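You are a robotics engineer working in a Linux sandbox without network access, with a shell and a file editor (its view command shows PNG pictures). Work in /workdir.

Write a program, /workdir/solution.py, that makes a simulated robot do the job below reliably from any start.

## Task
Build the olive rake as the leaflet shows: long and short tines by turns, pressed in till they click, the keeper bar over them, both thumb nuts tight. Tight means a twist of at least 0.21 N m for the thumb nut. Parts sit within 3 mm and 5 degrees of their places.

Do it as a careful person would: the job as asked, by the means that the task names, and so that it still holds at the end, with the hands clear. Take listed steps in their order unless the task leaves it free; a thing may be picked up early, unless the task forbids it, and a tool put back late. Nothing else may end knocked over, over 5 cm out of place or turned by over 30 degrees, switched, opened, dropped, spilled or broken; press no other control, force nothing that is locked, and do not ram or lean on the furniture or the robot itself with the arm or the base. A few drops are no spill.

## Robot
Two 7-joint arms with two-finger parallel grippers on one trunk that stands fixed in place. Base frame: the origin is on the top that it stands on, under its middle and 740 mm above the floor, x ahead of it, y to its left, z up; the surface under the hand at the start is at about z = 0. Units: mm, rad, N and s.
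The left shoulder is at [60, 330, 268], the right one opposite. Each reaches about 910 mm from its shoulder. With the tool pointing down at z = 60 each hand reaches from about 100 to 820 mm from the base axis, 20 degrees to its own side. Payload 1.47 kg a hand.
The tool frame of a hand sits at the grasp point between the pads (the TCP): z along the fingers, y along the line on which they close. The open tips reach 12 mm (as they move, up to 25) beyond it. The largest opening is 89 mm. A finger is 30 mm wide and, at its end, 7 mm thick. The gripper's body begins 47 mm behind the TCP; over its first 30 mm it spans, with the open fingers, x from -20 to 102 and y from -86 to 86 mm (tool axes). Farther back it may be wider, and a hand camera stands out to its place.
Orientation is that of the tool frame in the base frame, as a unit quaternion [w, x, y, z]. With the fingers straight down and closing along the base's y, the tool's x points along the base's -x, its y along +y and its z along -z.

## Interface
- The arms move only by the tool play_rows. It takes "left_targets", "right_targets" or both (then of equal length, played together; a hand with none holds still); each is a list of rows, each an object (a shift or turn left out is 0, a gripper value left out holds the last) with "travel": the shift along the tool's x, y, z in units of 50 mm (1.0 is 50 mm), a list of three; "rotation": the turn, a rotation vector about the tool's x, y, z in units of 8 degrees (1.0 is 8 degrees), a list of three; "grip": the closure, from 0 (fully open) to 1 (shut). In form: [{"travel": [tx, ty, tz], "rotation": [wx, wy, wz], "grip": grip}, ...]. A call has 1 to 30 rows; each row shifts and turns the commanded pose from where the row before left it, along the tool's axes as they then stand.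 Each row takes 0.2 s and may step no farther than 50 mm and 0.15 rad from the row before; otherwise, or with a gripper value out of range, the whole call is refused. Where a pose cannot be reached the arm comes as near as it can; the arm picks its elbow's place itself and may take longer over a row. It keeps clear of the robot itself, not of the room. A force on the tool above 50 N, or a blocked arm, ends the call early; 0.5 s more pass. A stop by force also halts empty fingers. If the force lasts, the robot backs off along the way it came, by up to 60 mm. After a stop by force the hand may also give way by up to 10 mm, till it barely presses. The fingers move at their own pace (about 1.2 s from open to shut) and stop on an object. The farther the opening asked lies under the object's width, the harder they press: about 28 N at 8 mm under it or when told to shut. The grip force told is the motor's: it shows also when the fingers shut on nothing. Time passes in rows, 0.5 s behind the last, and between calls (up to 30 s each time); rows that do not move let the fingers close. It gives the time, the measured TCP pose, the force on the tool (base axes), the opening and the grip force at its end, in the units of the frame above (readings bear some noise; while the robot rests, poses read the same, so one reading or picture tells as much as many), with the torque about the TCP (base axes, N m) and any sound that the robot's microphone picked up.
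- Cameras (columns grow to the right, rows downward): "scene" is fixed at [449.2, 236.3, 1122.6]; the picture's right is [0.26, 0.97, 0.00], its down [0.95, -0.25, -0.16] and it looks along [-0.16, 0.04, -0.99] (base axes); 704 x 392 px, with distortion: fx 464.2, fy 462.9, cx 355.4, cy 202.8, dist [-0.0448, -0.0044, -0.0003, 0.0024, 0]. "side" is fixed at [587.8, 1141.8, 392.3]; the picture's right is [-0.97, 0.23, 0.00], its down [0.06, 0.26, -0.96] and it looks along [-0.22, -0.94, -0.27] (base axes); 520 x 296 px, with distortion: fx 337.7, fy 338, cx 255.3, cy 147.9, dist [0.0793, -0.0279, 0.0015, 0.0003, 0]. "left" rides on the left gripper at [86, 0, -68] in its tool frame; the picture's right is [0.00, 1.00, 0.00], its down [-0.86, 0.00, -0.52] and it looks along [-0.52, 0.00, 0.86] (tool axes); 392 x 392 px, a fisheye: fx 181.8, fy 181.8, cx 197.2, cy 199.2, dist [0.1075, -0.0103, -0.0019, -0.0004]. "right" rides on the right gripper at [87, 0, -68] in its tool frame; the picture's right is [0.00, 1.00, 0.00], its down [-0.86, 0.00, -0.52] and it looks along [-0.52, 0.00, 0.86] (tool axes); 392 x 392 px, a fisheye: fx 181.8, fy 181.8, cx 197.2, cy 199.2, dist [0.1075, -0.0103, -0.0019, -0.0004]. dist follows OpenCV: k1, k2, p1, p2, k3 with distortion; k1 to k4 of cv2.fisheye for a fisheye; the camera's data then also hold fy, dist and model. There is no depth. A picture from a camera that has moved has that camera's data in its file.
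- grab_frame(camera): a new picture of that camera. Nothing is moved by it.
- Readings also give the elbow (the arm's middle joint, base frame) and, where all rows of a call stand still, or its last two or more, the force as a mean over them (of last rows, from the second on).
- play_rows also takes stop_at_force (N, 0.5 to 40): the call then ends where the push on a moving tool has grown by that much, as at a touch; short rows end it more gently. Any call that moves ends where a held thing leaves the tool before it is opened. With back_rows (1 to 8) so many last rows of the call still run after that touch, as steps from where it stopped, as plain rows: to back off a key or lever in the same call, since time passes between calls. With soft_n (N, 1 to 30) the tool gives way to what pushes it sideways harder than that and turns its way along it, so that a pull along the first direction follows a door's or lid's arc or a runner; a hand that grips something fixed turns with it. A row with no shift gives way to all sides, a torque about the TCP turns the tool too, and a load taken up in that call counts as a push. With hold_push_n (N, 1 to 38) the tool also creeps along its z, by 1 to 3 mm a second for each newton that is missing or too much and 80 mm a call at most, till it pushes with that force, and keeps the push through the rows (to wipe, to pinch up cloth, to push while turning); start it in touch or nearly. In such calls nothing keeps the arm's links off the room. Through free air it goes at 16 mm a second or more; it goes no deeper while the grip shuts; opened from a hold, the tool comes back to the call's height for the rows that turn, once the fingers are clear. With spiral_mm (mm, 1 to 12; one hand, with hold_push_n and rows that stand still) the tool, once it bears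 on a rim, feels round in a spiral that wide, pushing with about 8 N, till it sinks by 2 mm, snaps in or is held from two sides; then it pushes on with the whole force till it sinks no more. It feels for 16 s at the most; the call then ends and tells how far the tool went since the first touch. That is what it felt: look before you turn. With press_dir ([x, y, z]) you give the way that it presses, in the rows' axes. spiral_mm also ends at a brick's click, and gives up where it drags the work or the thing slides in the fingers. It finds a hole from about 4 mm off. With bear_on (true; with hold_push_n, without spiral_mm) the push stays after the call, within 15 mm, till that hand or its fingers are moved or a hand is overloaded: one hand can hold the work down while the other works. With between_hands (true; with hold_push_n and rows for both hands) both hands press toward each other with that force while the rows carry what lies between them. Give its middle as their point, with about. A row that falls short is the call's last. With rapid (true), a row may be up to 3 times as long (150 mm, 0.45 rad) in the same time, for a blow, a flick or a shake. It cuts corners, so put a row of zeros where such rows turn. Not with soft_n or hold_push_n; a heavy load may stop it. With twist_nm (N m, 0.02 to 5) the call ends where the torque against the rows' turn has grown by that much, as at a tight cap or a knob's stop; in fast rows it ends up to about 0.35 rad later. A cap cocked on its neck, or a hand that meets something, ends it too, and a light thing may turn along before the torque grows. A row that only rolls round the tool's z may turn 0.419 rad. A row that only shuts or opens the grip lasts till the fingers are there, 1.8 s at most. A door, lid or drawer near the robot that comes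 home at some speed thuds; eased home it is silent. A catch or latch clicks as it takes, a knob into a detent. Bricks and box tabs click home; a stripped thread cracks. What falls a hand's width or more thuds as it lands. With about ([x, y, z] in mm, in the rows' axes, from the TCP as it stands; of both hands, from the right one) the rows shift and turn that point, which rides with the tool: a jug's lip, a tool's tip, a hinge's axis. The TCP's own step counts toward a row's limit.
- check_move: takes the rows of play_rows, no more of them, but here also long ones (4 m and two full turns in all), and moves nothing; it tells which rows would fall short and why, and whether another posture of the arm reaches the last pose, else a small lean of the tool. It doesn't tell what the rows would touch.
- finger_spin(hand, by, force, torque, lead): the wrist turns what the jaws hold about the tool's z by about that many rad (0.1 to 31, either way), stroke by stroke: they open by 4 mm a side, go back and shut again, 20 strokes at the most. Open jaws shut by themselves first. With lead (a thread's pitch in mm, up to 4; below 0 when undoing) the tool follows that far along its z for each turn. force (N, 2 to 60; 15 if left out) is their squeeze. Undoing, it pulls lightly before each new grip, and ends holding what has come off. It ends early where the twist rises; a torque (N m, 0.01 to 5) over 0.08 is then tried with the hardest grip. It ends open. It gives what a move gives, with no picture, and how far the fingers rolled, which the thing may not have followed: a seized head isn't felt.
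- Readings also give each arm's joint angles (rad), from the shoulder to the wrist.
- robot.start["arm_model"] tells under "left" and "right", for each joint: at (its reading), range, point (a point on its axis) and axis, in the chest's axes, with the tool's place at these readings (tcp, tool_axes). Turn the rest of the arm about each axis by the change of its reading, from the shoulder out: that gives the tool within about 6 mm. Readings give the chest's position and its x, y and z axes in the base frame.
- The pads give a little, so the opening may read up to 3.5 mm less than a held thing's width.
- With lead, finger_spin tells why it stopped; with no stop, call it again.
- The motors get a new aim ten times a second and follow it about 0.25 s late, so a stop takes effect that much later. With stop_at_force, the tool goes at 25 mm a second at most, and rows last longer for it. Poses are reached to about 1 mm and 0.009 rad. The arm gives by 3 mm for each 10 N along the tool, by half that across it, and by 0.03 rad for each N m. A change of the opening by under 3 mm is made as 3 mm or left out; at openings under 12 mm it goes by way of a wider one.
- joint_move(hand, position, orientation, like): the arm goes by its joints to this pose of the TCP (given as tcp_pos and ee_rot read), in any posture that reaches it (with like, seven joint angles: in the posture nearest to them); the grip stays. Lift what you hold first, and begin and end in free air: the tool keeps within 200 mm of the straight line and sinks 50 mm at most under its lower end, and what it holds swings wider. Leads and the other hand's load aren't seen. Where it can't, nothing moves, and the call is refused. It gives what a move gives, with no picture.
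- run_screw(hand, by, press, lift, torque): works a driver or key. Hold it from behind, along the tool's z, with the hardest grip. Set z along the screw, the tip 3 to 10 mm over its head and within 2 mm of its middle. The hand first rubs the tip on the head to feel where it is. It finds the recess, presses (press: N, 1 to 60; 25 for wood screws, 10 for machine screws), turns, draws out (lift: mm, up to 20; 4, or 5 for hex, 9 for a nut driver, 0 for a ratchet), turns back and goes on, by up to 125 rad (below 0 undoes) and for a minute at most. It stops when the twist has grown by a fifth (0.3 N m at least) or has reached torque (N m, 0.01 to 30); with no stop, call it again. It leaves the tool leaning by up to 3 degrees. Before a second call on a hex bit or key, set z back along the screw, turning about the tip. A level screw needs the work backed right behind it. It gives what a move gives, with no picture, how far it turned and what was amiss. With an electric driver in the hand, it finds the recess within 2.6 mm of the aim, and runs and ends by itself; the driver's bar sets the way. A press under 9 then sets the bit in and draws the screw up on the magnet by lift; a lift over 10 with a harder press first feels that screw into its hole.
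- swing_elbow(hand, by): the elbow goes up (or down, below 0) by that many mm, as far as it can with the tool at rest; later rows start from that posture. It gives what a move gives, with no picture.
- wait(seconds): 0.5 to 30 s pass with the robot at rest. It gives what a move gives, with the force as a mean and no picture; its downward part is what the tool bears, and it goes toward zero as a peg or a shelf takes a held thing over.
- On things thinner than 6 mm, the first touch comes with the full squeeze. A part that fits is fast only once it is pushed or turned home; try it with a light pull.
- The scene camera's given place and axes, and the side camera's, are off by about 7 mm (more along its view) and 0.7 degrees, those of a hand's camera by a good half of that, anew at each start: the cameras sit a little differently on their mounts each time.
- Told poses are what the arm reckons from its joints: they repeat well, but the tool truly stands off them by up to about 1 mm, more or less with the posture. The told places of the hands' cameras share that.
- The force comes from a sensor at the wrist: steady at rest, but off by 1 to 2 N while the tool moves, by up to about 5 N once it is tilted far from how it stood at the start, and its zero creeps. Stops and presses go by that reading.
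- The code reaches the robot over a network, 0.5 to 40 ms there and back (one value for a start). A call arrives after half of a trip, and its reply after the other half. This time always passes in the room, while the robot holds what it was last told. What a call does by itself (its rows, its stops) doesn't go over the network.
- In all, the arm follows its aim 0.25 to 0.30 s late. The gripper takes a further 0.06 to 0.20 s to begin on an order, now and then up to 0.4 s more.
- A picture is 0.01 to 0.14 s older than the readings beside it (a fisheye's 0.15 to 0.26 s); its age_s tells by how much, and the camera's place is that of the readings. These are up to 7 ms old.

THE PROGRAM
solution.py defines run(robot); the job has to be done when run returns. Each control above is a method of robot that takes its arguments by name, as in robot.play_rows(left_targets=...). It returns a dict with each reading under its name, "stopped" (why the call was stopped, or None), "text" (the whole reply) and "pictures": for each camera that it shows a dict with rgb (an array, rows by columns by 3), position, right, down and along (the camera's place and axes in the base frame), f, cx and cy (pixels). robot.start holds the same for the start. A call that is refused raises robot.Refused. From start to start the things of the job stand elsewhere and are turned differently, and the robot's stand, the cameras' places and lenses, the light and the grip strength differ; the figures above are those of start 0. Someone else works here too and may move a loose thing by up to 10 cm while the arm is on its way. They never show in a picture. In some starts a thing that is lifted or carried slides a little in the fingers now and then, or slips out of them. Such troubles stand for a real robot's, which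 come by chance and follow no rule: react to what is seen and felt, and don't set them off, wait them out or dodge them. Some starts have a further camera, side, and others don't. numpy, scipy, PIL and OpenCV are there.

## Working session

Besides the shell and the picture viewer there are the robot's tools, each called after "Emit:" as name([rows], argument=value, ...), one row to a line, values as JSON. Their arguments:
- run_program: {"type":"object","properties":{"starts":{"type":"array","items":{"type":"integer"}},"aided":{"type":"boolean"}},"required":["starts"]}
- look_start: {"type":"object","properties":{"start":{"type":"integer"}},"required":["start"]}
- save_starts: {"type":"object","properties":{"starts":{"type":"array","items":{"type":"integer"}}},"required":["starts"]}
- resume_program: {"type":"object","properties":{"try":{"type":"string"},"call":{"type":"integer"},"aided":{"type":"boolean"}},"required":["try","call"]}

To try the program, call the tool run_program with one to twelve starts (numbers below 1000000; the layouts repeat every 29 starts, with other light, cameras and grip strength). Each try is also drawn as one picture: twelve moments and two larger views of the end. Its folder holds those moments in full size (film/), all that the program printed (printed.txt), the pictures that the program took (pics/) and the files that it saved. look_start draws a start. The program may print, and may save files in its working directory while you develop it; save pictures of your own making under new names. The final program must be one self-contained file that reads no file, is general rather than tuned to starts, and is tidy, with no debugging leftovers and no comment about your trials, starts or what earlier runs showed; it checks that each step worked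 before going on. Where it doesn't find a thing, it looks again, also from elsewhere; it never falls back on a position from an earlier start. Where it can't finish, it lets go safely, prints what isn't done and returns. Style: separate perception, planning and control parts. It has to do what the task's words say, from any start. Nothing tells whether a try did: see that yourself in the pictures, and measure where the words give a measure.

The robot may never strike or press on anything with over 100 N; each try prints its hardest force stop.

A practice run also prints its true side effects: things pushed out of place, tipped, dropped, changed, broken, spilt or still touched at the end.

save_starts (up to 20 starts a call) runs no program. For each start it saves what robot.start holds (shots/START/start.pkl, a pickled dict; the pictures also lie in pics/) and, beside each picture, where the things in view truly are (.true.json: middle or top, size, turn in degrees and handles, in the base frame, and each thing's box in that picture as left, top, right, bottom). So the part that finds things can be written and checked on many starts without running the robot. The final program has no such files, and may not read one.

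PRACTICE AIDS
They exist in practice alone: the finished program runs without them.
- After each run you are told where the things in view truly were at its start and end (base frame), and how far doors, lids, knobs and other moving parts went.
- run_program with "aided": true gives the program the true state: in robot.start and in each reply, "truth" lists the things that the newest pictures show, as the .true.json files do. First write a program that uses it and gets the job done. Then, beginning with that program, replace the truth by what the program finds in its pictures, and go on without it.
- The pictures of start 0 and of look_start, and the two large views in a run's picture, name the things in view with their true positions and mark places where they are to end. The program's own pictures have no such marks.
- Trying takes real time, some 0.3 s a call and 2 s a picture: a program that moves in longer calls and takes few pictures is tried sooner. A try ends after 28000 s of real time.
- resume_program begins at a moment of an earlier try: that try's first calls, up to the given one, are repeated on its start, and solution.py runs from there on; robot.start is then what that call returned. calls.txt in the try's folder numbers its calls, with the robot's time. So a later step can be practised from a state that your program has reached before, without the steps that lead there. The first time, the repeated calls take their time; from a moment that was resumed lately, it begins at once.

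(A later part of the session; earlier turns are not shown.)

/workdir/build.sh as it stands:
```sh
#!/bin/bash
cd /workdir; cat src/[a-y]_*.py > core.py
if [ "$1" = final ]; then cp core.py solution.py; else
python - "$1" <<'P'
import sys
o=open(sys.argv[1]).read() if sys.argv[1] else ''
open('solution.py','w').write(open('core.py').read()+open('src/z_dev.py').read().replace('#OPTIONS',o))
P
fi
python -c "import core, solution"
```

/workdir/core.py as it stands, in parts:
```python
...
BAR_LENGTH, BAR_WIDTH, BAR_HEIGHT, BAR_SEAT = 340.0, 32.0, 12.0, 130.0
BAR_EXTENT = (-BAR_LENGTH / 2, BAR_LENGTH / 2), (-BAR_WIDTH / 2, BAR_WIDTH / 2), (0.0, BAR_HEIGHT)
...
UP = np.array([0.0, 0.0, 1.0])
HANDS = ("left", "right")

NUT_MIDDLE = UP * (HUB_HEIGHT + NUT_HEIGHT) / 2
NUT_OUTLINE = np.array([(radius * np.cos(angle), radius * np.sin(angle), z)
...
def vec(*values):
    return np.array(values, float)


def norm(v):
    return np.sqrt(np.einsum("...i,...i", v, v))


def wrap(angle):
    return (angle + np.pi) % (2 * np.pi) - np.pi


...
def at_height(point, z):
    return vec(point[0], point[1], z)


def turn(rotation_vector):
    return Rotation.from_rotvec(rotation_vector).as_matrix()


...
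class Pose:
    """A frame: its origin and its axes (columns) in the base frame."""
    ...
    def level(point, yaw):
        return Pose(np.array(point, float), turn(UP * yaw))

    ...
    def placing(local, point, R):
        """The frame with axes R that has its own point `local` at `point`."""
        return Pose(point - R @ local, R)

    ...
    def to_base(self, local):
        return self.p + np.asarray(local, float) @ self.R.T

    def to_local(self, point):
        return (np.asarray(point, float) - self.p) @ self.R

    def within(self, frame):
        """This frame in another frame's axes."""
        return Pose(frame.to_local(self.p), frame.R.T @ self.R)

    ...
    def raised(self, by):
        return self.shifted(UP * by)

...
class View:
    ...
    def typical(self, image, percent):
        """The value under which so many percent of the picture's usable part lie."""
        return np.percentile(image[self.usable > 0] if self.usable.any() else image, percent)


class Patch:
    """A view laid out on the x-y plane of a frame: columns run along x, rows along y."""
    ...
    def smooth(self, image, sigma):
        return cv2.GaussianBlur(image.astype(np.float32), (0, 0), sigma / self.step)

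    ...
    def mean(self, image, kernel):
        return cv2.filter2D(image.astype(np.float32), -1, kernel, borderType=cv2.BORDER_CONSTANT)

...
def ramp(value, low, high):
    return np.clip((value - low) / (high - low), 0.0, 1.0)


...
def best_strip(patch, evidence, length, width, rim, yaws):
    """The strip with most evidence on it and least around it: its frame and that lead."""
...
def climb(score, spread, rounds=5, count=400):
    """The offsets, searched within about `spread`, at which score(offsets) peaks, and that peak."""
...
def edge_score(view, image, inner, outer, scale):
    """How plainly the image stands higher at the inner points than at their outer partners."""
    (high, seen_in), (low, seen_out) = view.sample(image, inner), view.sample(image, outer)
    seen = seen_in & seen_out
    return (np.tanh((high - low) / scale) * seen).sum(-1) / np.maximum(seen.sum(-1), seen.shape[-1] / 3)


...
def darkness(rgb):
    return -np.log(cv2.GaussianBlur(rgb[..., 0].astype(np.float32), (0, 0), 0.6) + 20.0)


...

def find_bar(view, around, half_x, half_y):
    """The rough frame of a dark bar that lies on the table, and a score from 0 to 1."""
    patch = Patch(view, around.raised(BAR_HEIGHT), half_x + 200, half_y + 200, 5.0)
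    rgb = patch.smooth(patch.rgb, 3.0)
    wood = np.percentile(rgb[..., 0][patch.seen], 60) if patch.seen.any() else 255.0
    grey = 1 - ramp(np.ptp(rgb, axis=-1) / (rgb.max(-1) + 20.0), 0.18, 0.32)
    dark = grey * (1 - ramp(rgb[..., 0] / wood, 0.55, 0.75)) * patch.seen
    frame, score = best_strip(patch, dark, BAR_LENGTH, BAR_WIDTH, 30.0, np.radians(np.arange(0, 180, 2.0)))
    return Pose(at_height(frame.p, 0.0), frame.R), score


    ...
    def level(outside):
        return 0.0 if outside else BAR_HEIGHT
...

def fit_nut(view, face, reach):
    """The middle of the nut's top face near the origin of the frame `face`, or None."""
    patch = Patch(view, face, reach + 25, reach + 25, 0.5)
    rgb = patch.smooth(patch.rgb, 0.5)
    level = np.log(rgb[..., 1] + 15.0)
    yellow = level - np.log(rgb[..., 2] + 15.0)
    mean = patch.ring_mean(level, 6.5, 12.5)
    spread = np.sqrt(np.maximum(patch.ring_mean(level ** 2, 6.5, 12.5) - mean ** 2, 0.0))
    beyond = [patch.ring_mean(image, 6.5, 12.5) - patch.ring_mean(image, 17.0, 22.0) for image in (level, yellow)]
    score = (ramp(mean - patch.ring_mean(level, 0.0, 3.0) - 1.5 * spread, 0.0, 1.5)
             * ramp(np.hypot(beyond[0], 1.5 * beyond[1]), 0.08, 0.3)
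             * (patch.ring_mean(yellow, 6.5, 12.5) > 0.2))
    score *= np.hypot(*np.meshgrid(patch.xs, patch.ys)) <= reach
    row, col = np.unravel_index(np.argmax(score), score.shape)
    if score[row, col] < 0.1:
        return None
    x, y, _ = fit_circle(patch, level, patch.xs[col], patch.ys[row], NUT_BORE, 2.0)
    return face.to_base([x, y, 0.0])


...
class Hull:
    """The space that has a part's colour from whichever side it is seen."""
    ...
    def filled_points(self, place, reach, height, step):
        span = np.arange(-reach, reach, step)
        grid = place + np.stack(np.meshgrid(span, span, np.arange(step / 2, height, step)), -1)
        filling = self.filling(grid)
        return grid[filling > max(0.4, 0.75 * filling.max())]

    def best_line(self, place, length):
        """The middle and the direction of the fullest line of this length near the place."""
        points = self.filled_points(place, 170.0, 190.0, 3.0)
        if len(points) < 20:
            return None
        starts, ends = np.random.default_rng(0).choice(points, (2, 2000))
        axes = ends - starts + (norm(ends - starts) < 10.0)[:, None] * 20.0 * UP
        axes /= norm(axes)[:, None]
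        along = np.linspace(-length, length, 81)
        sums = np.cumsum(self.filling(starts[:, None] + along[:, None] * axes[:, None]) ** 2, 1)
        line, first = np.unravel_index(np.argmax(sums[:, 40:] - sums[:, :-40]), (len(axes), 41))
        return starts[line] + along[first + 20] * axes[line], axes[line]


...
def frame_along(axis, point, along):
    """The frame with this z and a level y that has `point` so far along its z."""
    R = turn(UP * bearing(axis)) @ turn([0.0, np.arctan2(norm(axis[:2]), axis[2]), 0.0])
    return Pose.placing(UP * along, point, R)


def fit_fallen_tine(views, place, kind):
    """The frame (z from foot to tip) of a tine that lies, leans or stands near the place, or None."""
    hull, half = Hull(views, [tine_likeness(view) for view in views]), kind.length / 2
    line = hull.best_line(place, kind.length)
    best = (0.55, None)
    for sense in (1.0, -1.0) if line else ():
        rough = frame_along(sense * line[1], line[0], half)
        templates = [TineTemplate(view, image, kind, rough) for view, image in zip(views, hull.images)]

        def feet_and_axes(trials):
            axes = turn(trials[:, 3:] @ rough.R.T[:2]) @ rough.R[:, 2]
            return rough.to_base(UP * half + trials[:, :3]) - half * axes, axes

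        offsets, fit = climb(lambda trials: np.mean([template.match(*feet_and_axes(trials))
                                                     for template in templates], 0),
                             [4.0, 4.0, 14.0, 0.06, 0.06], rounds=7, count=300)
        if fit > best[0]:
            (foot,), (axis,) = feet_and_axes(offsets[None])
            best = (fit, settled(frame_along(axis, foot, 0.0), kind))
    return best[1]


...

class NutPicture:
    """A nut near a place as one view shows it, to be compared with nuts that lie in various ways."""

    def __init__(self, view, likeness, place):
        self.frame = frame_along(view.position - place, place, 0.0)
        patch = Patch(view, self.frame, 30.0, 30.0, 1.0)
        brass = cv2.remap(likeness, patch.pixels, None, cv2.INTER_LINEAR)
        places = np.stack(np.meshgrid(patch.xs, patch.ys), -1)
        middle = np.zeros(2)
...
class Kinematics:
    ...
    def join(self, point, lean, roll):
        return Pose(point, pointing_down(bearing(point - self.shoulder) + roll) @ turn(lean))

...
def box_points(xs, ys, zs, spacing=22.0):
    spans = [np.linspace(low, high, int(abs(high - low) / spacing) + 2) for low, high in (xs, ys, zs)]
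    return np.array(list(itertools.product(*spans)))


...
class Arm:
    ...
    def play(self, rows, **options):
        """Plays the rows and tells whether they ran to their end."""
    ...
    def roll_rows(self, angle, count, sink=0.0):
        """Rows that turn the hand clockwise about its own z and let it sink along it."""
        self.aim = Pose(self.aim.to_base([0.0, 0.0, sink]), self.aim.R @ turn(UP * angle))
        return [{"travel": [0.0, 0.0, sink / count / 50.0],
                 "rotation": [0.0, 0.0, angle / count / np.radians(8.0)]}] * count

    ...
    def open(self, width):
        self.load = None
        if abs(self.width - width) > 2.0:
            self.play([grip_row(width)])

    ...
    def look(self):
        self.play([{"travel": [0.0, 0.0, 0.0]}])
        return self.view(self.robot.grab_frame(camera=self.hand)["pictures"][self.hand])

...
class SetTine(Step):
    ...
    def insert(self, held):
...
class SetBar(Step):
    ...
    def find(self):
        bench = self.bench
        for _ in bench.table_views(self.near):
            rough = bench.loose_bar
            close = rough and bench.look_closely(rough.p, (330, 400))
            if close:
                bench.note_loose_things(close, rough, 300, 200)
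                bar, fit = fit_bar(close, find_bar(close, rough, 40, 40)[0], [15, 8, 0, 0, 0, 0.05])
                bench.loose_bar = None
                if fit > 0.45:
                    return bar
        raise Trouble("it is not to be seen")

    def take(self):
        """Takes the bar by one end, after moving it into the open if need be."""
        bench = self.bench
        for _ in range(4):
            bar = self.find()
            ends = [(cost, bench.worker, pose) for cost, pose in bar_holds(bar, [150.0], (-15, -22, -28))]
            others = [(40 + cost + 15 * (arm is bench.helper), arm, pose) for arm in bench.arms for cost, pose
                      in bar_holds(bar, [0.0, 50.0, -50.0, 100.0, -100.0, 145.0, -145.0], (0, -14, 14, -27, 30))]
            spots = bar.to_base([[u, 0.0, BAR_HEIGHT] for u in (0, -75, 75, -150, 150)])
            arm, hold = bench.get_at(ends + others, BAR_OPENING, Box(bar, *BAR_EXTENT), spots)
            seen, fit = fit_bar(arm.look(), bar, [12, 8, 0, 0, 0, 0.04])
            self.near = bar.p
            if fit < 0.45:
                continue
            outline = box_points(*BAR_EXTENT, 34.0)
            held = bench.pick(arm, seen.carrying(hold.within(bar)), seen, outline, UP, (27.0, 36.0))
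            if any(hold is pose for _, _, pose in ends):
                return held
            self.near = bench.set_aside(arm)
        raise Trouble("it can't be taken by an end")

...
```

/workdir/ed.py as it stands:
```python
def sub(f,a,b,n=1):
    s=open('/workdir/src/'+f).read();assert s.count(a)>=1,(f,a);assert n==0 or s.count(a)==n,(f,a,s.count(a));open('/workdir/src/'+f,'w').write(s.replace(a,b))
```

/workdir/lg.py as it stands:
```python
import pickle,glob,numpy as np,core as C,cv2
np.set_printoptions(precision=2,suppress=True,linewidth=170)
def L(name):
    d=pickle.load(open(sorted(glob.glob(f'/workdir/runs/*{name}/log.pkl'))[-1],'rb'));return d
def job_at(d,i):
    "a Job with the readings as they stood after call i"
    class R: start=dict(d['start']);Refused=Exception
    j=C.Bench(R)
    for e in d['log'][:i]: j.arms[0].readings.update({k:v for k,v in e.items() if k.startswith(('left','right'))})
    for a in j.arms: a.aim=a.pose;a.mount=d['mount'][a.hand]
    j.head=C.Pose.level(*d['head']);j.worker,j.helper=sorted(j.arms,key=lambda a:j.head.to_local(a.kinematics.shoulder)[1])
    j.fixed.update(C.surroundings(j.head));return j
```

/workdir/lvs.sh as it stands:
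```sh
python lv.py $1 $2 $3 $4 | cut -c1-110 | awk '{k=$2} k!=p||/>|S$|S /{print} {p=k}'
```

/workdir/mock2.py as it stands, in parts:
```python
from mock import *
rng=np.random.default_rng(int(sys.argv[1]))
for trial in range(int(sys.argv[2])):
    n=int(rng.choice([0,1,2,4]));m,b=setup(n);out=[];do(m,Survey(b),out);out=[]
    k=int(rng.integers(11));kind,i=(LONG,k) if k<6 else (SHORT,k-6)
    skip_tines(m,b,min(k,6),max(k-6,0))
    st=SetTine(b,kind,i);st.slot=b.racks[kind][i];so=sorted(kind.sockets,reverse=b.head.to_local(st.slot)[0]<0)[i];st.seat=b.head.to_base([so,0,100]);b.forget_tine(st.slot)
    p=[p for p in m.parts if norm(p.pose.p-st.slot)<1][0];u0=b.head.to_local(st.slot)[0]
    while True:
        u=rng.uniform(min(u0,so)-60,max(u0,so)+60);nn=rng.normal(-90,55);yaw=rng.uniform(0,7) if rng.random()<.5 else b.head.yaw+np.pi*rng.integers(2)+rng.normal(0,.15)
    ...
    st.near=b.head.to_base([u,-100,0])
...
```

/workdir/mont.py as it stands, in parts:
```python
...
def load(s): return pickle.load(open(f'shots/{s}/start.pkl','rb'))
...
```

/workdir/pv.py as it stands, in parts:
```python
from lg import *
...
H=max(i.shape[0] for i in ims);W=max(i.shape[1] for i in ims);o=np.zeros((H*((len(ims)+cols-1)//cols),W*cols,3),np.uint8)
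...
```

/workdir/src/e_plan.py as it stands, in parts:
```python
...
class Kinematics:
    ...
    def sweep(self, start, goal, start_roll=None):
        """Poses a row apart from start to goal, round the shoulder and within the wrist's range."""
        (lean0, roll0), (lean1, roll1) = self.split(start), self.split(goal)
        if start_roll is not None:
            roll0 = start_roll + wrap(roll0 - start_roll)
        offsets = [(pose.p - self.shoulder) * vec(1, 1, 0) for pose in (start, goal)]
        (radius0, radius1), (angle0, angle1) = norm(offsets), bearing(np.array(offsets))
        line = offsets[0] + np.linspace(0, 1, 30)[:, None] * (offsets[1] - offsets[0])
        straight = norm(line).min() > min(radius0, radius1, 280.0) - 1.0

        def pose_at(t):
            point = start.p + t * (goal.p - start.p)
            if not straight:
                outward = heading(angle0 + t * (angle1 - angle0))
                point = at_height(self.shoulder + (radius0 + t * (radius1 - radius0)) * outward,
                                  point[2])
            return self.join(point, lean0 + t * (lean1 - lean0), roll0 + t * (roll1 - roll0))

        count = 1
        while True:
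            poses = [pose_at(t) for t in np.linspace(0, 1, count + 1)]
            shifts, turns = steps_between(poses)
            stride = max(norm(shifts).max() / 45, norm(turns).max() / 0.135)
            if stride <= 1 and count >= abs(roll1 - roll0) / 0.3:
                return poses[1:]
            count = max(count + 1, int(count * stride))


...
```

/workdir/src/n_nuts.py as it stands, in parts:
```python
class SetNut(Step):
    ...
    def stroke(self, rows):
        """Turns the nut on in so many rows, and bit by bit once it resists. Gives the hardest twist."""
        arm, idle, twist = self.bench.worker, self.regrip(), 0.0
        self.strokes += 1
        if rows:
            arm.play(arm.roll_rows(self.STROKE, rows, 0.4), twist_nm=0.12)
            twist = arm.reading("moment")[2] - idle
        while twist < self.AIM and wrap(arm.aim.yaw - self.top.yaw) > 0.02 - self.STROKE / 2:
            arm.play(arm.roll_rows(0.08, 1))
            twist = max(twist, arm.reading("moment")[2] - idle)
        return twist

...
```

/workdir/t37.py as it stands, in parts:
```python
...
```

```bash
cd /workdir && cat > /tmp/e.py <<'E'
from ed import *
sub('e_plan.py','''            if stride <= 1 and count >= abs(roll1 - roll0) / 0.3:
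                return poses[1:]
            count = max(count + 1, int(count * stride))
''','''            if count > 150 or (stride <= 1 and count >= abs(roll1 - roll0) / 0.3):
                return poses[1:]
            count = max(count + 1, int(count * stride))
''')
sub('n_nuts.py','''        while twist < self.AIM and wrap(arm.aim.yaw - self.top.yaw) > 0.02 - self.STROKE / 2:
            arm.play(arm.roll_rows(0.08, 1))
''','''        for _ in range(25):
            if twist >= self.AIM or wrap(arm.aim.yaw - self.top.yaw) <= 0.02 - self.STROKE / 2:
                break
            arm.play(arm.roll_rows(0.08, 1))
''')
E
python /tmp/e.py; ./build.sh final
export OMP_NUM_THREADS=1; (timeout 570 python mock2.py 11 30 > /tmp/m11b.txt 2>&1 & timeout 570 python mock2.py 13 30 > /tmp/m13b.txt 2>&1; wait); cat /tmp/m11b.txt /tmp/m13b.txt | cut -c1-150
```

```text
0 long tine 2 -266 -65 178 196['w[-180. -225.]']['WRIST q6 0.2 q5 2.5 over set()']
4 short tine 3 176 -138 -93 168/cpu8['w[ 260. -145.]']
4 long tine 6 -105 -88 156 170['w[ 260. -185.]']
0 long tine 1 -201 -101 148 269/s53['w[-180. -225.]', 'w[-140. -265.]']['WRIST q6 0.3 q5 2.5 over set()']
0 long tine 3 -209 -161 165 185['w[-180. -225.]']['WRIST q6 0.3 q5 2.4 over set()']
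2 short tine 4 51 -131 -38 110
0 short tine 4 117 -187 145 131['WRIST q6 0.5 q5 2.4 over set()']
0 short tine 4 180 -91 172 281/cpu13['w[-100. -185.]', 'w[-180. -225.]']['WRIST q6 0.3 q5 2.6 over set()']
0 long tine 2 79 -63 -171 293['H[ -60. -145.]', 'w[-180. -225.]']['WRIST q6 0.3 q5 2.5 over set()']
2 long tine 2 -321 -55 166 306/s49/cpu11['w[ 140. -185.]', 'w[ 140. -265.]', 'w[ 140. -145.]']["it can't be taken by its tip"]
1 short tine 5 157 -95 11 197/cpu9['w[-260. -105.]']['WRIST q6 0.4 q5 2.5 over set()']
2 long tine 4 -160 -51 174 298/s58/cpu13['w[ 140. -185.]', 'w[ 140. -265.]', 'w[ 140. -145.]']["it can't be taken by its tip", 'WRIST q6 0.1 q5 2.2 ov
4 long tine 6 -94 -95 -171 102
0 short tine 2 335 -100 -82 262/cpu12['w[-140. -185.]']['it lay in a corner', 'WRIST q6 0.3 q5 2.4 over set()']
0 short tine 3 -10 -136 -3 221['w[-180. -225.]']['WRIST q6 0.3 q5 2.6 over set()']
1 short tine 2 298 -208 0 376/cpu21['w[-260. -105.]']['it lay in a corner', 'it lay in a corner', 'WRIST q6 0.4 q5 2.5 over set()']
2 short tine 5 400 -60 8 110['WRIST q6 0.6 q5 2.8 over set()']
4 short tine 2 -41 -128 7 348/s14/cpu19['w[ 220. -145.]']['it lay in a corner', 'it lay in a corner']
2 short tine 2 250 -95 2 108
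1 long tine 3 -93 -130 25 131
1 long tine 4 -77 -135 -175 130['WRIST q6 0.2 q5 2.6 over set()']
1 long tine 6 -250 -80 179 118['WRIST q6 0.3 q5 2.7 over set()']
0 short tine 1 -135 -116 -177 189/cpu8['it lay in a corner', 'WRIST q6 0.4 q5 2.4 over set()']
4 short tine 2 228 -115 176 108
1 short tine 3 105 -69 -11 110/s14
2 short tine 2 240 -130 175 105
1 short tine 1 -99 -90 171 105
1 short tine 3 136 -60 -177 202/cpu11['it lay in a corner', 'WRIST q6 0.4 q5 2.6 over set()']
4 short tine 1 173 -115 147 120/s25
0 short tine 4 306 -147 71 203['w[-140. -185.]']['WRIST q6 0.3 q5 2.4 over set()']
4 short tine 4 398 -66 -174 92/s14['WRIST q6 0.2 q5 2.0 over {7}']
0 long tine 4 -83 -78 -7 115
0 short tine 3 255 -170 17 212/cpu8['w[-140. -185.]']['WRIST q6 0.3 q5 2.6 over set()']
2 short tine 2 223 -119 -174 111/s30
2 short tine 4 140 -77 174 157/cpu8['w[ 220. -105.]']
2 short tine 2 89 -92 -155 177['w[ 220. -105.]']
2 long tine 1 -208 -108 174 265/cpu9['w[ 140. -185.]', 'w[ 140. -265.]', 'w[ 140. -145.]']["it can't be taken by its tip"]
1 short tine 2 55 -142 176 129['WRIST q6 0.4 q5 2.6 over set()']
0 short tine 3 112 -130 1 119
0 long tine 6 -84 -90 166 189['w[-180. -225.]']['WRIST q6 0.3 q5 2.5 over set()']
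2 long tine 2 -17 -118 -9 101
1 short tine 3 170 1 77 FAILED 199/cpu29['it lay in a corner', 'it lay in a corner', 'it lay in a corner', 'it lay in a corner']
1 long tine 6 -390 -102 7 128
1 short tine 3 218 -99 59 104/s8
4 short tine 1 171 -105 171 96/s5
4 short tine 1 92 -83 10 110/s36
4 short tine 5 207 -151 -9 116['WRIST q6 0.5 q5 2.6 over set()']
1 short tine 5 232 52 -122 181/cpu8['w[-260. -105.]']['WRIST q6 0.4 q5 2.5 over set()']
1 long tine 1 -95 -66 -1 199['w[-220. -105.]']
1 long tine 2 -185 -85 159 143
1 long tine 5 -68 -76 161 171['w[-260. -105.]']
4 long tine 6 -316 -76 0 102
0 short tine 3 169 -161 -175 127
2 short tine 5 396 -71 161 267/cpu18['w[ 380. -185.]', 'w[ 340. -225.]', 'w[ 380. -185.]', 'w[ 340. -225.]']["it can't be taken by its tip"]
4 short tine 2 -52 -164 -58 319/cpu18['w[ 220. -145.]', 'w[ 260. -185.]', 'w[ 300. -225.]', 'w[ 260. -185.]', 'w[ 300. -225.]']["it can't be taken by 
2 long tine 6 -50 -91 178 111
0 long tine 5 -135 -86 167 125['WRIST q6 0.4 q5 2.5 over set()']
1 long tine 4 -358 -68 172 108
4 long tine 5 -91 -201 150 182['w[ 260. -185.]']
4 long tine 5 -265 -80 -4 146/s19
```

```bash
cd /workdir && cat runs/029_start6/printed.txt | head -30; ./lvs.sh 029_start6 700 800 | head -70; python t37.py 028; python t37.py 026
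```

```text
254 short tine 3: it slipped out of the fingers
292 short tine 3: (dragged in)
357 short tine 3: it slipped out of the fingers
427 short tine 3: it does not stand in its hole
525 short tine 4: it slipped out of the fingers
555 short tine 4: (dragged in)
679 keeper bar: (dragged in)
715 keeper bar: it slipped out of the fingers
857 keeper bar: it is not to be seen
2490 Not done: keeper bar, thumb nut 1, thumb nut 2
real 3754 s, cpu 169 s
701 shut/pick 1  -274.2 -247.1 29.0 w 31.9  
702 pick/take 2  -274.3 -247.1 37.0 w 31.9  
705 go_far/set_aside right 200.0  -285.1 -246.6 80.7 w 31.9  
714 go_far/set_aside 4  -59.8 -35.6 320.0 w 0.0 S 
715 open/go_far 1  -59.9 -35.6 320.0 w 13.9  
   > print keeper bar: it slipped out of the fingers
717 go_far/look_at right 200.0  -60.0 -35.6 319.8 w 13.9  
   > fit_bar (array([-102.4, -107.3,    0. ]), array([0., 0., 1.]), np.float64(0.34))
727 go_far/park 6  -42.1 -158.4 289.0 w 13.9  
737 go_far/look_at 16  11.1 -99.6 320.8 w 13.9  
   > fit_bar (array([ -99.3, -108.6,    0. ]), array([0., 0., 1.]), np.float64(0.32))
749 go_far/look_at 20  12.0 103.1 321.0 w 13.9  
   > fit_bar (array([-106.5, -109. ,    0. ]), array([0., 0., 1.]), np.float64(0.36))
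762 go_far/look_at 12  -237.6 82.0 320.9 w 13.9  
   > fit_bar (array([-119.6, -109.6,    0. ]), array([0., 0., 1.]), np.float64(0.42))
771 go_far/look_at 4  20.7 -157.0 274.8 w 13.9  
   > fit_bar (array([ -74.7, -126.9,    0. ]), array([0., 0., 1.]), np.float64(0.32))
787 go_far/look_at right 200.0  -190.1 -90.3 251.5 w 13.9  
   > fit_bar (array([-124.8, -116.5,    0. ]), array([0., 0., 1.]), np.float64(0.36))
798 go_far/look_at right 200.0  -40.9 -217.5 239.0 w 13.9  
028_start17/ 266 short tine 3 carry t 8.2..9.2 [  0. -45. 290.] -> (42, array([ -6., -72.,   8.]), array([ 0.2, -1. , -0. ]))
028_start17/ 356 short tine 3 stand_up t 2.5..7.2 [-208.  -94.  319.] -> (23, array([-291.,  -95.,    8.]), array([ 1.,  0., -0.]))
028_start17/ 501 keeper bar carry t 2.3..4.6 [-231. -119.   75.] -> (10, array([-119., -153.,    0.]), array([0., 0., 1.]))
028_start22/ 316 short tine 5 carry t 1.6..6.3 [  87. -101.  180.] -> (30, array([114., -94.,   8.]), array([-0.9, -0.3, -0. ]))
028_start22/ 760 keeper bar set_aside t 60.6..62.1 [113. -27. 320.] -> (60, array([ -12., -224.,    0.]), array([0., 0., 1.]))
028_start23/ 144 long tine 5 carry t 1.6..5.8 [-141.  -78.  192.] -> (24, array([-180.,  -63.,    8.]), array([ 1. , -0.2, -0. ]))
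028_start23/ 184 long tine 5 stand_up t 2.3..6.5 [-21. -76. 319.] -> (38, array([-161.,  -56.,    8.]), array([ 1. , -0.2, -0. ]))
028_start23/ 308 short tine 1 carry t 1.6..3.9 [ 174. -100.  164.] -> (24, array([193., -37.,   8.]), array([-1. , -0.3, -0. ]))
028_start23/ 695 thumb nut 2 carry t 1.9..6.3 [214. -72. 216.] -> (24, array([144., -78.,   0.]), array([0., 0., 1.]))
028_start25/ 107 long tine 3 carry t 2.5..7.8 [  22. -100.  214.] -> (43, array([  5., -95.,   8.]), array([ 1. , -0.2, -0. ]))
028_start25/ 759 thumb nut 2 pick t 0.9..2.2 [ 287. -307.   80.] -> (28, array([ 280., -298.,    0.]), array([0., 0., 1.]))
026_start11/ 70 long tine 2 carry t 1.6..5.4 [-106.  -76.  193.] -> (28, array([-125.,  -75.,    8.]), array([ 1. ,  0.1, -0. ]))
026_start11/ 350 short tine 1 carry t 1.6..8.4 [-88. -60. 290.] -> (24, array([-97., -57.,   8.]), array([-1.,  0., -0.]))
026_start11/ 428 short tine 1 stand_up t 2.5..8.2 [-240. -101.  320.] -> (23, array([-207.,  -90.,    8.]), array([-1. , -0.2, -0. ]))
026_start11/ 480 short tine 1 carry t 1.5..4.7 [-168.  -76.  162.] -> (23, array([-188.,  -72.,    8.]), array([ 1. , -0.3, -0. ]))
026_start11/ 553 short tine 2 set_from t 0.0..2.5 [276.  -8. 157.] -> (109, array([-246., -167.,    0.]), array([0., 0., 1.]))
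026_start11/ 716 thumb nut 1 look t 8.5..11.0 [-153.   -2.  213.] -> (55, array([ 180., -200.,    0.]), array([0., 0., 1.]))
026_start12/ 95 long tine 3 look t 7.0..9.5 [ 23. -46. 290.] -> (34, array([ 203., -148.,    8.]), array([-0.5, -0.9, -0. ]))
026_start12/ 405 short tine 5 carry t 6.9..10.5 [ 87. -45. 290.] -> (53, array([ 74., -30.,  23.]), array([-0.9, -0.4, -0.2]))
026_start12/ 482 short tine 5 stand_up t 4.6..5.9 [-29. -80. 159.] -> (32, array([ 56., -79.,   8.]), array([-1. , -0.1, -0. ]))
026_start12/ 698 thumb nut 1 carry t 1.9..12.3 [ 221. -106.  334.] -> (24, array([ 217., -165.,    0.]), array([0., 0., 1.]))
026_start13/ 48 long tine 1 carry t 1.5..7.9 [110. -75. 274.] -> (23, array([ 160., -112.,    8.]), array([ 0.4,  0.9, -0. ]))
026_start13/ 323 short tine 3 carry t 1.6..8.6 [  0. -44. 290.] -> (34, array([  2., -76.,   8.]), array([-0.8, -0.5, -0. ]))
026_start13/ 370 short tine 3 set_aside t 2.3..6.1 [ -35. -110.   90.] -> (31, array([ -2., -81.,   8.]), array([-0.9, -0.5, -0. ]))
026_start13/ 450 short tine 3 stand_up t 2.2..8.8 [ 108. -125.  319.] -> (27, array([  72., -119.,    8.]), array([-1. ,  0.2, -0. ]))
026_start13/ 527 short tine 4 set_from t 0.0..3.2 [344.  -9. 164.] -> (55, array([ 297., -120.,    8.]), array([-0.9, -0.3, -0. ]))
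026_start13/ 559 short tine 5 carry t 1.6..4.6 [265. -49. 163.] -> (23, array([ 297., -120.,    8.]), array([-0.9, -0.3, -0. ]))
026_start13/ 686 thumb nut 1 carry t 1.9..8.0 [195. -99.  74.] -> (23, array([ 210., -149.,   16.]), array([ 0.,  0., -1.]))
026_start13/ 938 thumb nut 2 carry t 2.0..6.0 [222. -75.  93.] -> (22, array([230., -77.,   0.]), array([0., 0., 1.]))
026_start14/ 47 long tine 1 carry t 1.6..4.2 [-201.  -60.  194.] -> (26, array([-197.,  -55.,    8.]), array([ 0.7, -0.7, -0. ]))
026_start14/ 131 long tine 1 carry t 1.6..5.2 [-83. -76. 193.] -> (28, array([-121.,  -80.,    8.]), array([ 1. , -0.3, -0. ]))
026_start14/ 169 long tine 1 set_aside t 2.3..8.1 [ -32. -153.   89.] -> (24, array([-71., -93.,   8.]), array([ 0.6, -0.8, -0. ]))
026_start14/ 285 long tine 2 carry t 1.5..4.0 [-230.  -43.  192.] -> (24, array([-268.,  -10.,   20.]), array([-0., -0.,  1.]))
026_start14/ 358 long tine 3 carry t 1.6..5.2 [  3. -72. 192.] -> (26, array([-37., -60.,   8.]), array([ 1. , -0.1, -0. ]))
026_start14/ 492 long tine 5 carry t 1.6..7.4 [-67. -76. 291.] -> (55, array([  78., -284.,    8.]), array([ 0.5,  0.9, -0. ]))
026_start14/ 560 long tine 5 stand_up t 2.3..5.4 [ 155. -149.  139.] -> (34, array([  92., -256.,    8.]), array([ 0.5,  0.9, -0. ]))
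026_start14/ 614 long tine 5 stand_up t 2.3..5.5 [ 167. -132.  140.] -> (31, array([ 101., -246.,    8.]), array([ 0.5,  0.9, -0. ]))
026_start14/ 698 long tine 6 carry t 1.5..7.9 [-110.  -45.  290.] -> (37, array([  44., -335.,    8.]), array([ 0.5,  0.9, -0. ]))
026_start14/ 860 short tine 2 look t 7.5..9.8 [-44. -45. 289.] -> (32, array([ -38., -115.,    8.]), array([ 0., -1., -0.]))
026_start14/ 960 short tine 2 set_from t 0.0..3.2 [-235.  -10.  163.] -> (69, array([243., -52.,   8.]), array([-0.7, -0.7, -0. ]))
026_start14/ 1001 short tine 3 carry t 1.6..3.7 [204. -69. 162.] -> (28, array([243., -52.,   8.]), array([-0.7, -0.7, -0. ]))
026_start14/ 1085 short tine 3 stand_up t 2.3..10.1 [-168. -127.  320.] -> (23, array([-169., -137.,    8.]), array([-0.8, -0.6, -0. ]))
026_start14/ 1119 short tine 3 stand_up t 2.5..8.5 [-262. -203.  320.] -> (24, array([-321., -259.,    8.]), array([-0.8, -0.6, -0. ]))
026_start14/ 1170 short tine 3 carry t 1.6..7.7 [  0. -74. 206.] -> (37, array([ 19., -86.,   8.]), array([ 0.8, -0.6, -0. ]))
026_start14/ 1259 short tine 3 pick t 1.0..2.4 [ -51. -148.   79.] -> (22, array([-144., -155.,    8.]), array([ 1.,  0., -0.]))
026_start14/ 1383 short tine 4 move t 7.9..9.1 [ 44.   0. 289.] -> (41, array([  -3., -121.,    8.]), array([ 0.9, -0.4, -0. ]))
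026_start14/ 1434 short tine 4 set_aside t 2.5..9.0 [   3. -175.   89.] -> (36, array([  -1., -137.,    8.]), array([ 0.3, -0.9, -0. ]))
026_start14/ 1478 short tine 4 pick t 1.0..2.4 [  16. -188.   79.] -> (39, array([  -3., -127.,    8.]), array([ 0.3, -1. , -0. ]))
026_start14/ 1658 keeper bar carry t 2.3..21.4 [-151. -255.  334.] -> (10, array([-189.,  -96.,    0.]), array([0., 0., 1.]))
026_start14/ 1927 thumb nut 1 pick t 1.0..2.4 [ 262. -163.   83.] -> (38, array([ 223., -139.,   16.]), array([-0.,  0., -1.]))
026_start14/ 1978 thumb nut 1 set_aside t 2.3..9.3 [ 203. -127.   87.] -> (27, array([ 185., -127.,   16.]), array([-0.,  0., -1.]))
026_start14/ 2018 thumb nut 1 set_aside t 2.3..6.5 [ 146. -122.   90.] -> (29, array([ 169., -117.,   16.]), array([-0., -0., -1.]))
026_start14/ 2326 thumb nut 2 set_aside t 6.3..10.3 [  82. -137.   90.] -> (50, array([150., -80.,  16.]), array([-0.,  0., -1.]))
026_start14/ 2474 thumb nut 2 pick t 1.0..2.2 [ -95. -136.   78.] -> (33, array([-111., -142.,   16.]), array([-0.,  0., -1.]))
026_start15/ 74 long tine 2 carry t 1.6..4.7 [-189.  -76.  193.] -> (25, array([-209.,  -51.,    8.]), array([ 0.9, -0.4, -0. ]))
026_start15/ 126 long tine 2 carry t 1.6..5.5 [-62. -76. 193.] -> (28, array([-86., -75.,   8.]), array([ 1.,  0., -0.]))
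026_start15/ 413 short tine 1 carry t 1.6..5.5 [ 71. -75. 162.] -> (25, array([-84., -76.,   8.]), array([ 1.,  0., -0.]))
026_start15/ 691 short tine 4 look t 7.1..9.7 [ 44. -45. 289.] -> (48, array([-83., -90.,   8.]), array([ 1. ,  0.1, -0. ]))
026_start15/ 1792 short tine 4 push_till_click t 3.4..6.1 [ 44.   1. 206.] -> None
026_start15/ 1802 short tine 4 push_till_click t 1.0..3.5 [ 43.  -1. 211.] -> None
026_start15/ 1881 short tine 4 push_till_click t 1.8..4.3 [ 44.  -0. 209.] -> None
026_start16/ 162 long tine 4 carry t 1.6..7.3 [-21. -45. 290.] -> (34, array([-24., -55.,   0.]), array([-0.6,  0.2,  0.7]))
026_start16/ 275 long tine 5 carry t 1.6..7.0 [-66. -75. 257.] -> (30, array([-33., -48.,   8.]), array([ 0.8, -0.6, -0. ]))
026_start16/ 358 long tine 5 stand_up t 2.3..6.9 [-219. -143.  280.] -> (24, array([-117., -142.,    8.]), array([-1.,  0., -0.]))
026_start16/ 393 long tine 5 stand_up t 2.3..10.0 [-312.  -74.  318.] -> (24, array([-363.,  -68.,    8.]), array([-1. ,  0.1, -0. ]))
026_start16/ 626 short tine 5 carry t 1.6..5.2 [208. -69. 163.] -> (24, array([239., -55.,   8.]), array([-1. , -0.3, -0. ]))
026_start16/ 726 keeper bar carry t 2.5..9.2 [-267. -268.   78.] -> (10, array([-111., -259.,    0.]), array([0., 0., 1.]))
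026_start16/ 749 keeper bar carry t 2.6..8.2 [-156.  -67.  317.] -> (10, array([-125., -113.,    0.]), array([0., 0., 1.]))
026_start16/ 814 thumb nut 1 set_aside t 2.3..11.1 [ 137. -103.   90.] -> (23, array([152., -58.,  16.]), array([-0.,  0., -1.]))
026_start16/ 1322 thumb nut 2 pick t 1.0..2.3 [ 263. -108.   71.] -> (26, array([ 287., -104.,    0.]), array([0., 0., 1.]))
026_start16/ 1369 thumb nut 2 set_aside t 13.1..16.2 [ 34. -92.  89.] -> (27, array([  57., -128.,   16.]), array([-0.,  0., -1.]))
026_start16/ 1447 thumb nut 2 set_aside t 2.3..5.1 [-161. -142.   76.] -> (24, array([-129., -120.,   16.]), array([-0.,  0., -1.]))
026_start16/ 1484 thumb nut 2 set_aside t 2.3..9.3 [-200. -146.   63.] -> (24, array([-193., -145.,    0.]), array([0., 0., 1.]))
026_start18/ 188 short tine 1 carry t 1.5..5.0 [-11. -76. 163.] -> (27, array([ 32., -77.,   8.]), array([-1. ,  0.1, -0. ]))
026_start9/l 115 long tine 4 carry t 1.6..6.3 [-60. -66. 192.] -> (29, array([-99., -56.,   8.]), array([ 1. , -0.2, -0. ]))
026_start9/l 320 short tine 4 carry t 1.6..4.3 [267. -42. 162.] -> (29, array([317., -82.,   8.]), array([-1.,  0., -0.]))
026_start9/l 650 thumb nut 1 look t 7.0..9.6 [-153.   -1.  216.] -> (130, array([ 251., -106.,    0.]), array([0., 0., 1.]))
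026_start9/l 794 thumb nut 2 carry t 1.9..8.8 [151. -63. 215.] -> (27, array([152., -93.,   0.]), array([0., 0., 1.]))
```

```bash
cd /workdir && python - <<'E'
from lg import *
d=L('029_start6');H=C.Pose.level(*d['head'])
print([(i+1,list(e['pictures'])[0][0]) for i,e in enumerate(d['log'][:860]) if e['call']=='grab_frame' and i>712])
e=[e for e in d['log'][715:760] if e['call']=='grab_frame'][0]
for t in e['truth']:
    if 'bar' in t['name']: print(t,H.to_local(t['centre']))
E
python pv.py 029_start6 1 4 $(python - <<'E'
from lg import *
d=L('029_start6')
print(*[i+1 for i,e in enumerate(d['log'][:860]) if e['call']=='grab_frame' and i>712 and list(e['pictures'])[0]!='scene'][:12])
E
)
```

```text
[(721, 'r'), (725, 'r'), (735, 's'), (740, 'r'), (747, 'r'), (751, 'r'), (756, 'r'), (760, 'r'), (764, 'r'), (769, 'r'), (778, 'r'), (785, 'r'), (791, 'r'), (796, 'r'), (804, 'r'), (813, 'r'), (827, 'r'), (831, 'r'), (841, 'r'), (852, 'r'), (857, 'r')]
{'name': 'keeper bar', 'centre': [245.0, -206.0, 92.0], 'size': [340.0, 32.0, 12.0], 'yaw': -138.0, 'tilt': 90, 'foot_top_z': [0.0, 184.0]} [ -80.91 -113.17   92.  ]
```

View /workdir/v/out.png

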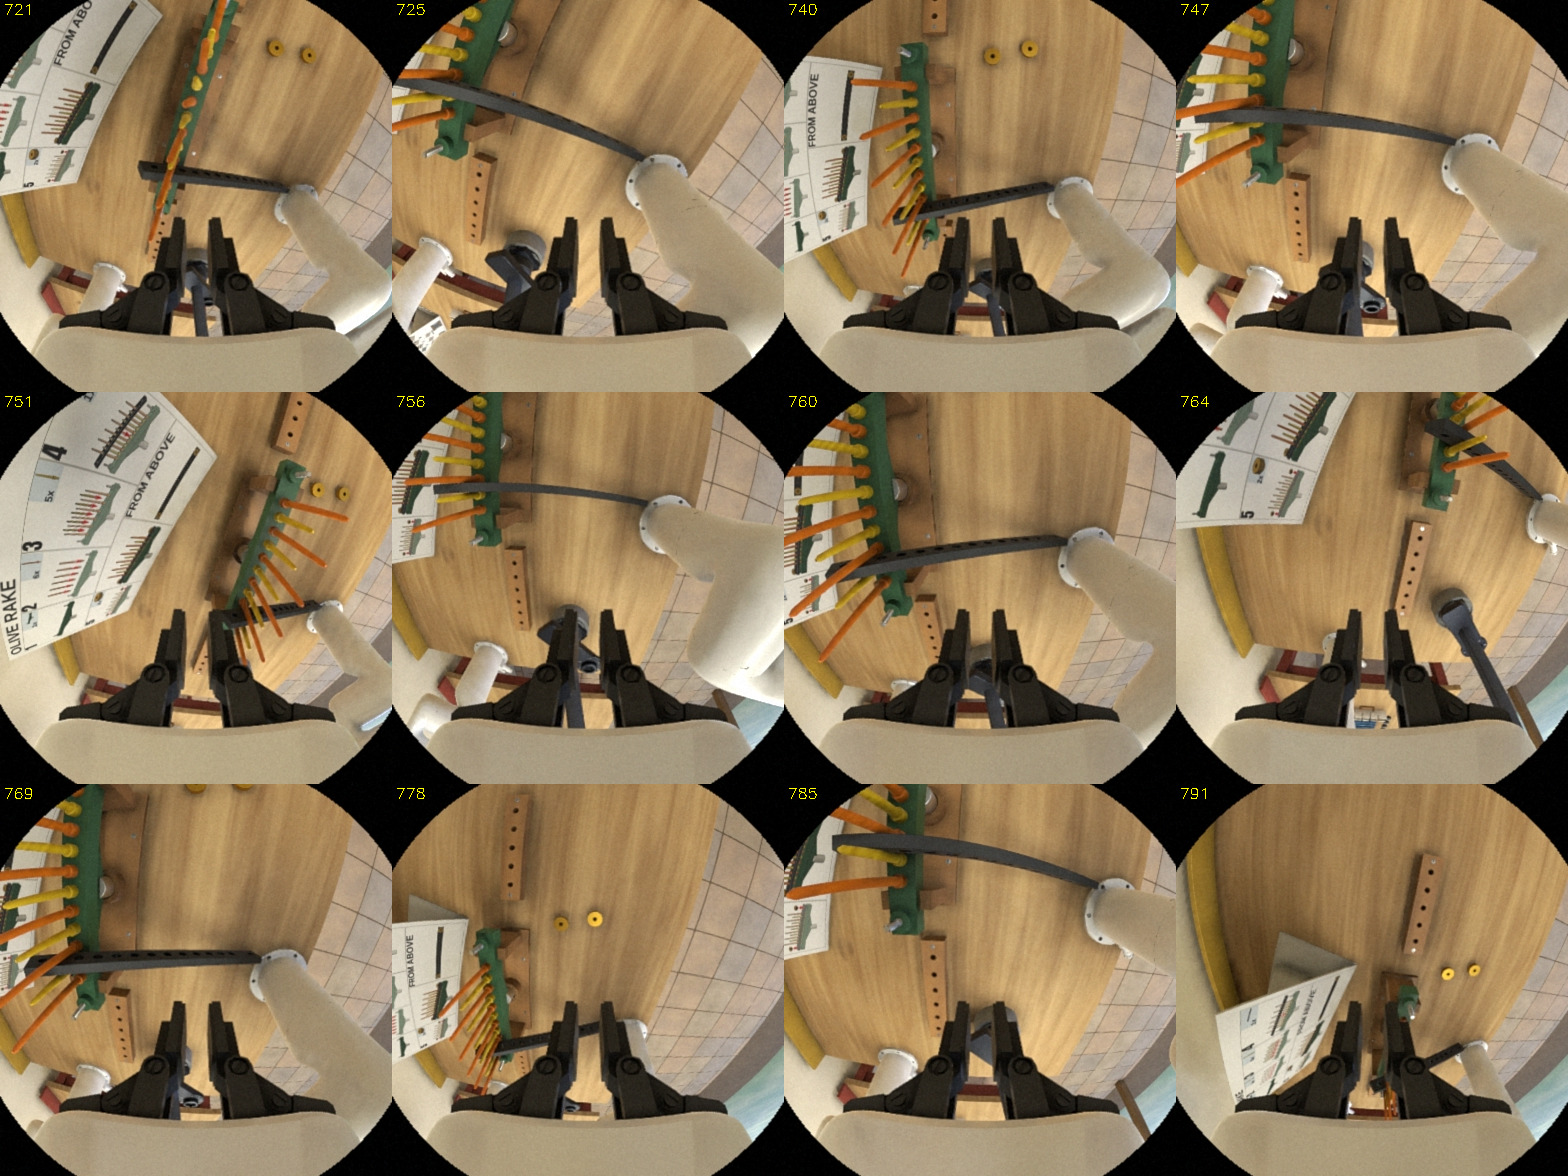

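```bash
cd /workdir && cp -r src keep/src_030a && cp core.py /tmp/core_old.py && cat > /tmp/e.py <<'E'
from ed import *
s=open('/workdir/src/c_find.py').read()
a=s.index('def find_bar(');b=s.index('def fit_nut(')
new='''def bar_likeness(rgb, wood):
    """From 0 to 1 on dark grey, given how red the wood is."""
    grey = 1 - ramp(np.ptp(rgb, axis=-1) / (rgb.max(-1) + 20.0), 0.18, 0.32)
    return (grey * (1 - ramp(rgb[..., 0] / wood, 0.55, 0.75))).astype(np.float32)


def find_bar(view, around, half_x, half_y):
    """The rough frame of a dark bar that lies on the table, and a score from 0 to 1."""
    patch = Patch(view, around.raised(BAR_HEIGHT), half_x + 200, half_y + 200, 5.0)
    rgb = patch.smooth(patch.rgb, 3.0)
    wood = np.percentile(rgb[..., 0][patch.seen], 60) if patch.seen.any() else 255.0
    frame, score = best_strip(patch, bar_likeness(rgb, wood) * patch.seen, BAR_LENGTH, BAR_WIDTH, 30.0,
                              np.radians(np.arange(0, 180, 2.0)))
    return Pose(at_height(frame.p, 0.0), frame.R), score


def bar_edges(eye, band):
    """Points just inside and just outside the bar's outline as seen from `eye`, all in its own frame."""
    corners = np.array([(0.0, y, z) for y in BAR_EXTENT[1] for z in BAR_EXTENT[2]])
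    sight = (BAR_MIDDLE - eye) * vec(0, 1, 1)
    sight /= norm(sight)
    across = np.cross(vec(1, 0, 0), sight)
    slopes = (corners - eye) @ across / ((corners - eye) @ sight)
    points, outward = [], []
    for sign in (-1, 1):
        side = corners[np.argmax(sign * slopes)] + np.outer(np.linspace(-162, 162, 19), (1, 0, 0))
        # The outline runs along the near face of an end, unless that end is turned to the eye.
        face = np.sign(sight) * (1 if sign * eye[0] > BAR_LENGTH / 2 else -1) * (0, BAR_WIDTH, BAR_HEIGHT) / 2
        face[np.argmin(abs(sight[1:])) + 1] = 0.0
        span = (vec(0, BAR_WIDTH, BAR_HEIGHT) / 2 - abs(face)) * np.linspace(-0.75, 0.75, 9)[:, None]
        points += [side, BAR_MIDDLE + face + span + vec(sign * BAR_LENGTH / 2, 0, 0)]
        outward += [sign * across] * len(side) + [vec(sign, 0, 0)] * len(span)
    return np.vstack(points) + band * np.multiply.outer((-1, 1), outward)


def fit_bar(views, frame, spread):
    """The bar's frame near the given one (spread: three shifts, three turns), and the fit."""
    images = [darkness(view.rgb) for view in views]
    for band, share in ((4.0, 1.0), (1.5, 0.3)):
        edges = [bar_edges(frame.to_local(view.position), band) for view in views]

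        def score(trials):
            R = (frame.R @ turn(trials[:, 3:])).transpose(0, 2, 1)
            origin = frame.to_base(trials[:, :3])[:, None]
            return np.mean([edge_score(view, image, origin + inner @ R, origin + outer @ R, 0.5)
                            for view, image, (inner, outer) in zip(views, images, edges)], 0)
        offsets, fit = climb(score, share * np.array(spread))
        frame = Pose(frame.to_base(offsets[:3]), frame.R @ turn(offsets[3:]))
    return frame, fit


'''
open('/workdir/src/c_find.py','w').write(s[:a]+new+s[b:])
sub('a_base.py','''NUT_MIDDLE =''','''BAR_MIDDLE = UP * BAR_HEIGHT / 2
NUT_MIDDLE =''')
sub('d_tine.py','''    def best_line(self, place, length):
        """The middle and the direction of the fullest line of this length near the place."""
        points = self.filled_points(place, 170.0, 190.0, 3.0)
''','''    def best_line(self, place, length, step):
        """The middle and the direction of the fullest line of this length near the place."""
        points = self.filled_points(place, 57 * step, 63 * step, step)
''')
sub('d_tine.py','hull.best_line(place, kind.length)','hull.best_line(place, kind.length, 3.0)')
sub('d_tine.py','''class NutPicture:''','''def fit_fallen_bar(views, place):
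    """The frame of a bar that lies, leans or stands on its edge near the place, or None."""
    images = [bar_likeness(view.rgb.astype(np.float32), view.typical(view.rgb[..., 0], 60)) for view in views]
    line = Hull(views, images).best_line(place, BAR_LENGTH, 5.0)
    if line is None:
        return None
    R = frame_along(line[1], line[0], 0.0).R @ turn([0.0, -np.pi / 2, 0.0])
    fits = [fit_bar(views, Pose.placing(BAR_MIDDLE, line[0], R @ turn([roll, 0.0, 0.0])),
                    [30.0, 12.0, 12.0, 0.4, 0.08, 0.08]) for roll in np.arange(-1, 3) * np.pi / 4]
    bar, fit = fit_bar(views, max(fits, key=lambda item: item[1])[0], [12.0, 4.0, 4.0, 0.25, 0.02, 0.02])
    if bar.to_base(box_points(*BAR_EXTENT))[:, 2].max() < BAR_HEIGHT + 8.0:
        bar = Pose.level(at_height(bar.p, 0.0), bar.yaw)
    return bar if fit > 0.4 else None


class NutPicture:''')
sub('m_bar.py','fit_bar(close,','fit_bar([close],')
sub('m_bar.py','fit_bar(arm.look(),','fit_bar([arm.look()],')
E
python /tmp/e.py; ./build.sh final; cat > t40.py <<'E'
# old against new flat bar fit, on the logged pictures
from lg import *
import sys,glob
sys.path.insert(0,'/tmp');import core_old as O
for r in sorted(glob.glob('runs/028*/log.pkl'))+sorted(glob.glob('runs/026*/log.pkl')):
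    d=pickle.load(open(r,'rb'));out=[]
    for n in d['notes']:
        if n[1]!='fit_bar': continue
        i=max(k for k in range(n[0]) if d['log'][k]['call']=='grab_frame');j=job_at(d,i+1);h,p=list(d['log'][i]['pictures'].items())[0]
        v=j.arms[C.HANDS.index(h)].view(p);old=C.Pose(*n[2][:2])
        b,f=C.fit_bar([v],C.Pose(old.to_base([5,-3,0]),old.R@C.turn([0,0,.02])),[12,8,0,0,0,.04]);w=b.within(old)
        out.append(f'{n[2][2]:.2f}>{f:.2f} {w.p[0]:.1f},{w.p[1]:.1f},{np.degrees(w.yaw):.1f}')
    print(r[5:16],' | '.join(out[:6]))
E
python t40.py
```

```text
028_start17 0.56>0.56 0.0,-0.0,-0.0 | 0.60>0.60 0.0,0.0,0.0 | 0.55>0.55 0.0,0.0,0.0 | 0.59>0.59 0.0,-0.0,0.0
028_start19 0.59>0.60 0.0,-0.0,0.0 | 0.64>0.64 -0.0,0.0,0.0
028_start20 0.59>0.60 0.1,-0.0,0.0 | 0.61>0.61 0.1,0.0,-0.0
028_start22 0.58>0.58 0.0,-0.0,-0.0 | 0.21>0.32 -0.3,-12.1,-4.1 | 0.63>0.56 -0.9,0.0,0.3 | 0.65>0.65 -0.0,0.0,0.0 | 0.70>0.73 0.1,0.1,0.0 | 0.69>0.69 -0.0,0.0,0.0
028_start23 0.57>0.57 0.1,0.0,0.0 | 0.49>0.49 0.0,0.0,0.0
028_start24 0.60>0.60 -0.0,-0.0,-0.0 | 0.54>0.54 0.1,-0.0,0.0
028_start25 0.57>0.57 0.0,-0.0,-0.0 | 0.60>0.60 -0.0,-0.0,0.0
028_start26 0.51>0.51 0.0,-0.0,-0.0 | 0.60>0.60 0.0,0.0,-0.0
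026_start11 0.61>0.61 -0.1,0.0,0.0 | 0.63>0.63 0.0,0.0,0.0
026_start12 0.57>0.55 -0.2,0.0,0.0 | 0.46>0.46 -0.0,-0.0,-0.0
026_start13 0.56>0.55 0.1,0.0,-0.0 | 0.58>0.58 -0.0,0.0,-0.0
026_start14 0.66>0.67 -0.0,0.0,0.0 | 0.67>0.67 -0.0,0.0,0.0 | 0.51>0.51 -0.1,-0.0,-0.0 | 0.64>0.64 0.1,-0.0,0.0
026_start15 
026_start16 0.60>0.60 -0.0,0.0,0.0 | 0.64>0.64 -0.0,0.0,0.0 | 0.62>0.62 -0.0,0.0,0.0 | 0.63>0.63 0.0,0.0,0.0 | 0.64>0.64 -0.0,0.0,-0.0 | 0.64>0.64 0.0,0.0,0.0
026_start18 
026_start9/ 0.55>0.55 -0.1,0.0,-0.0 | 0.56>0.56 0.0,-0.0,-0.0
```

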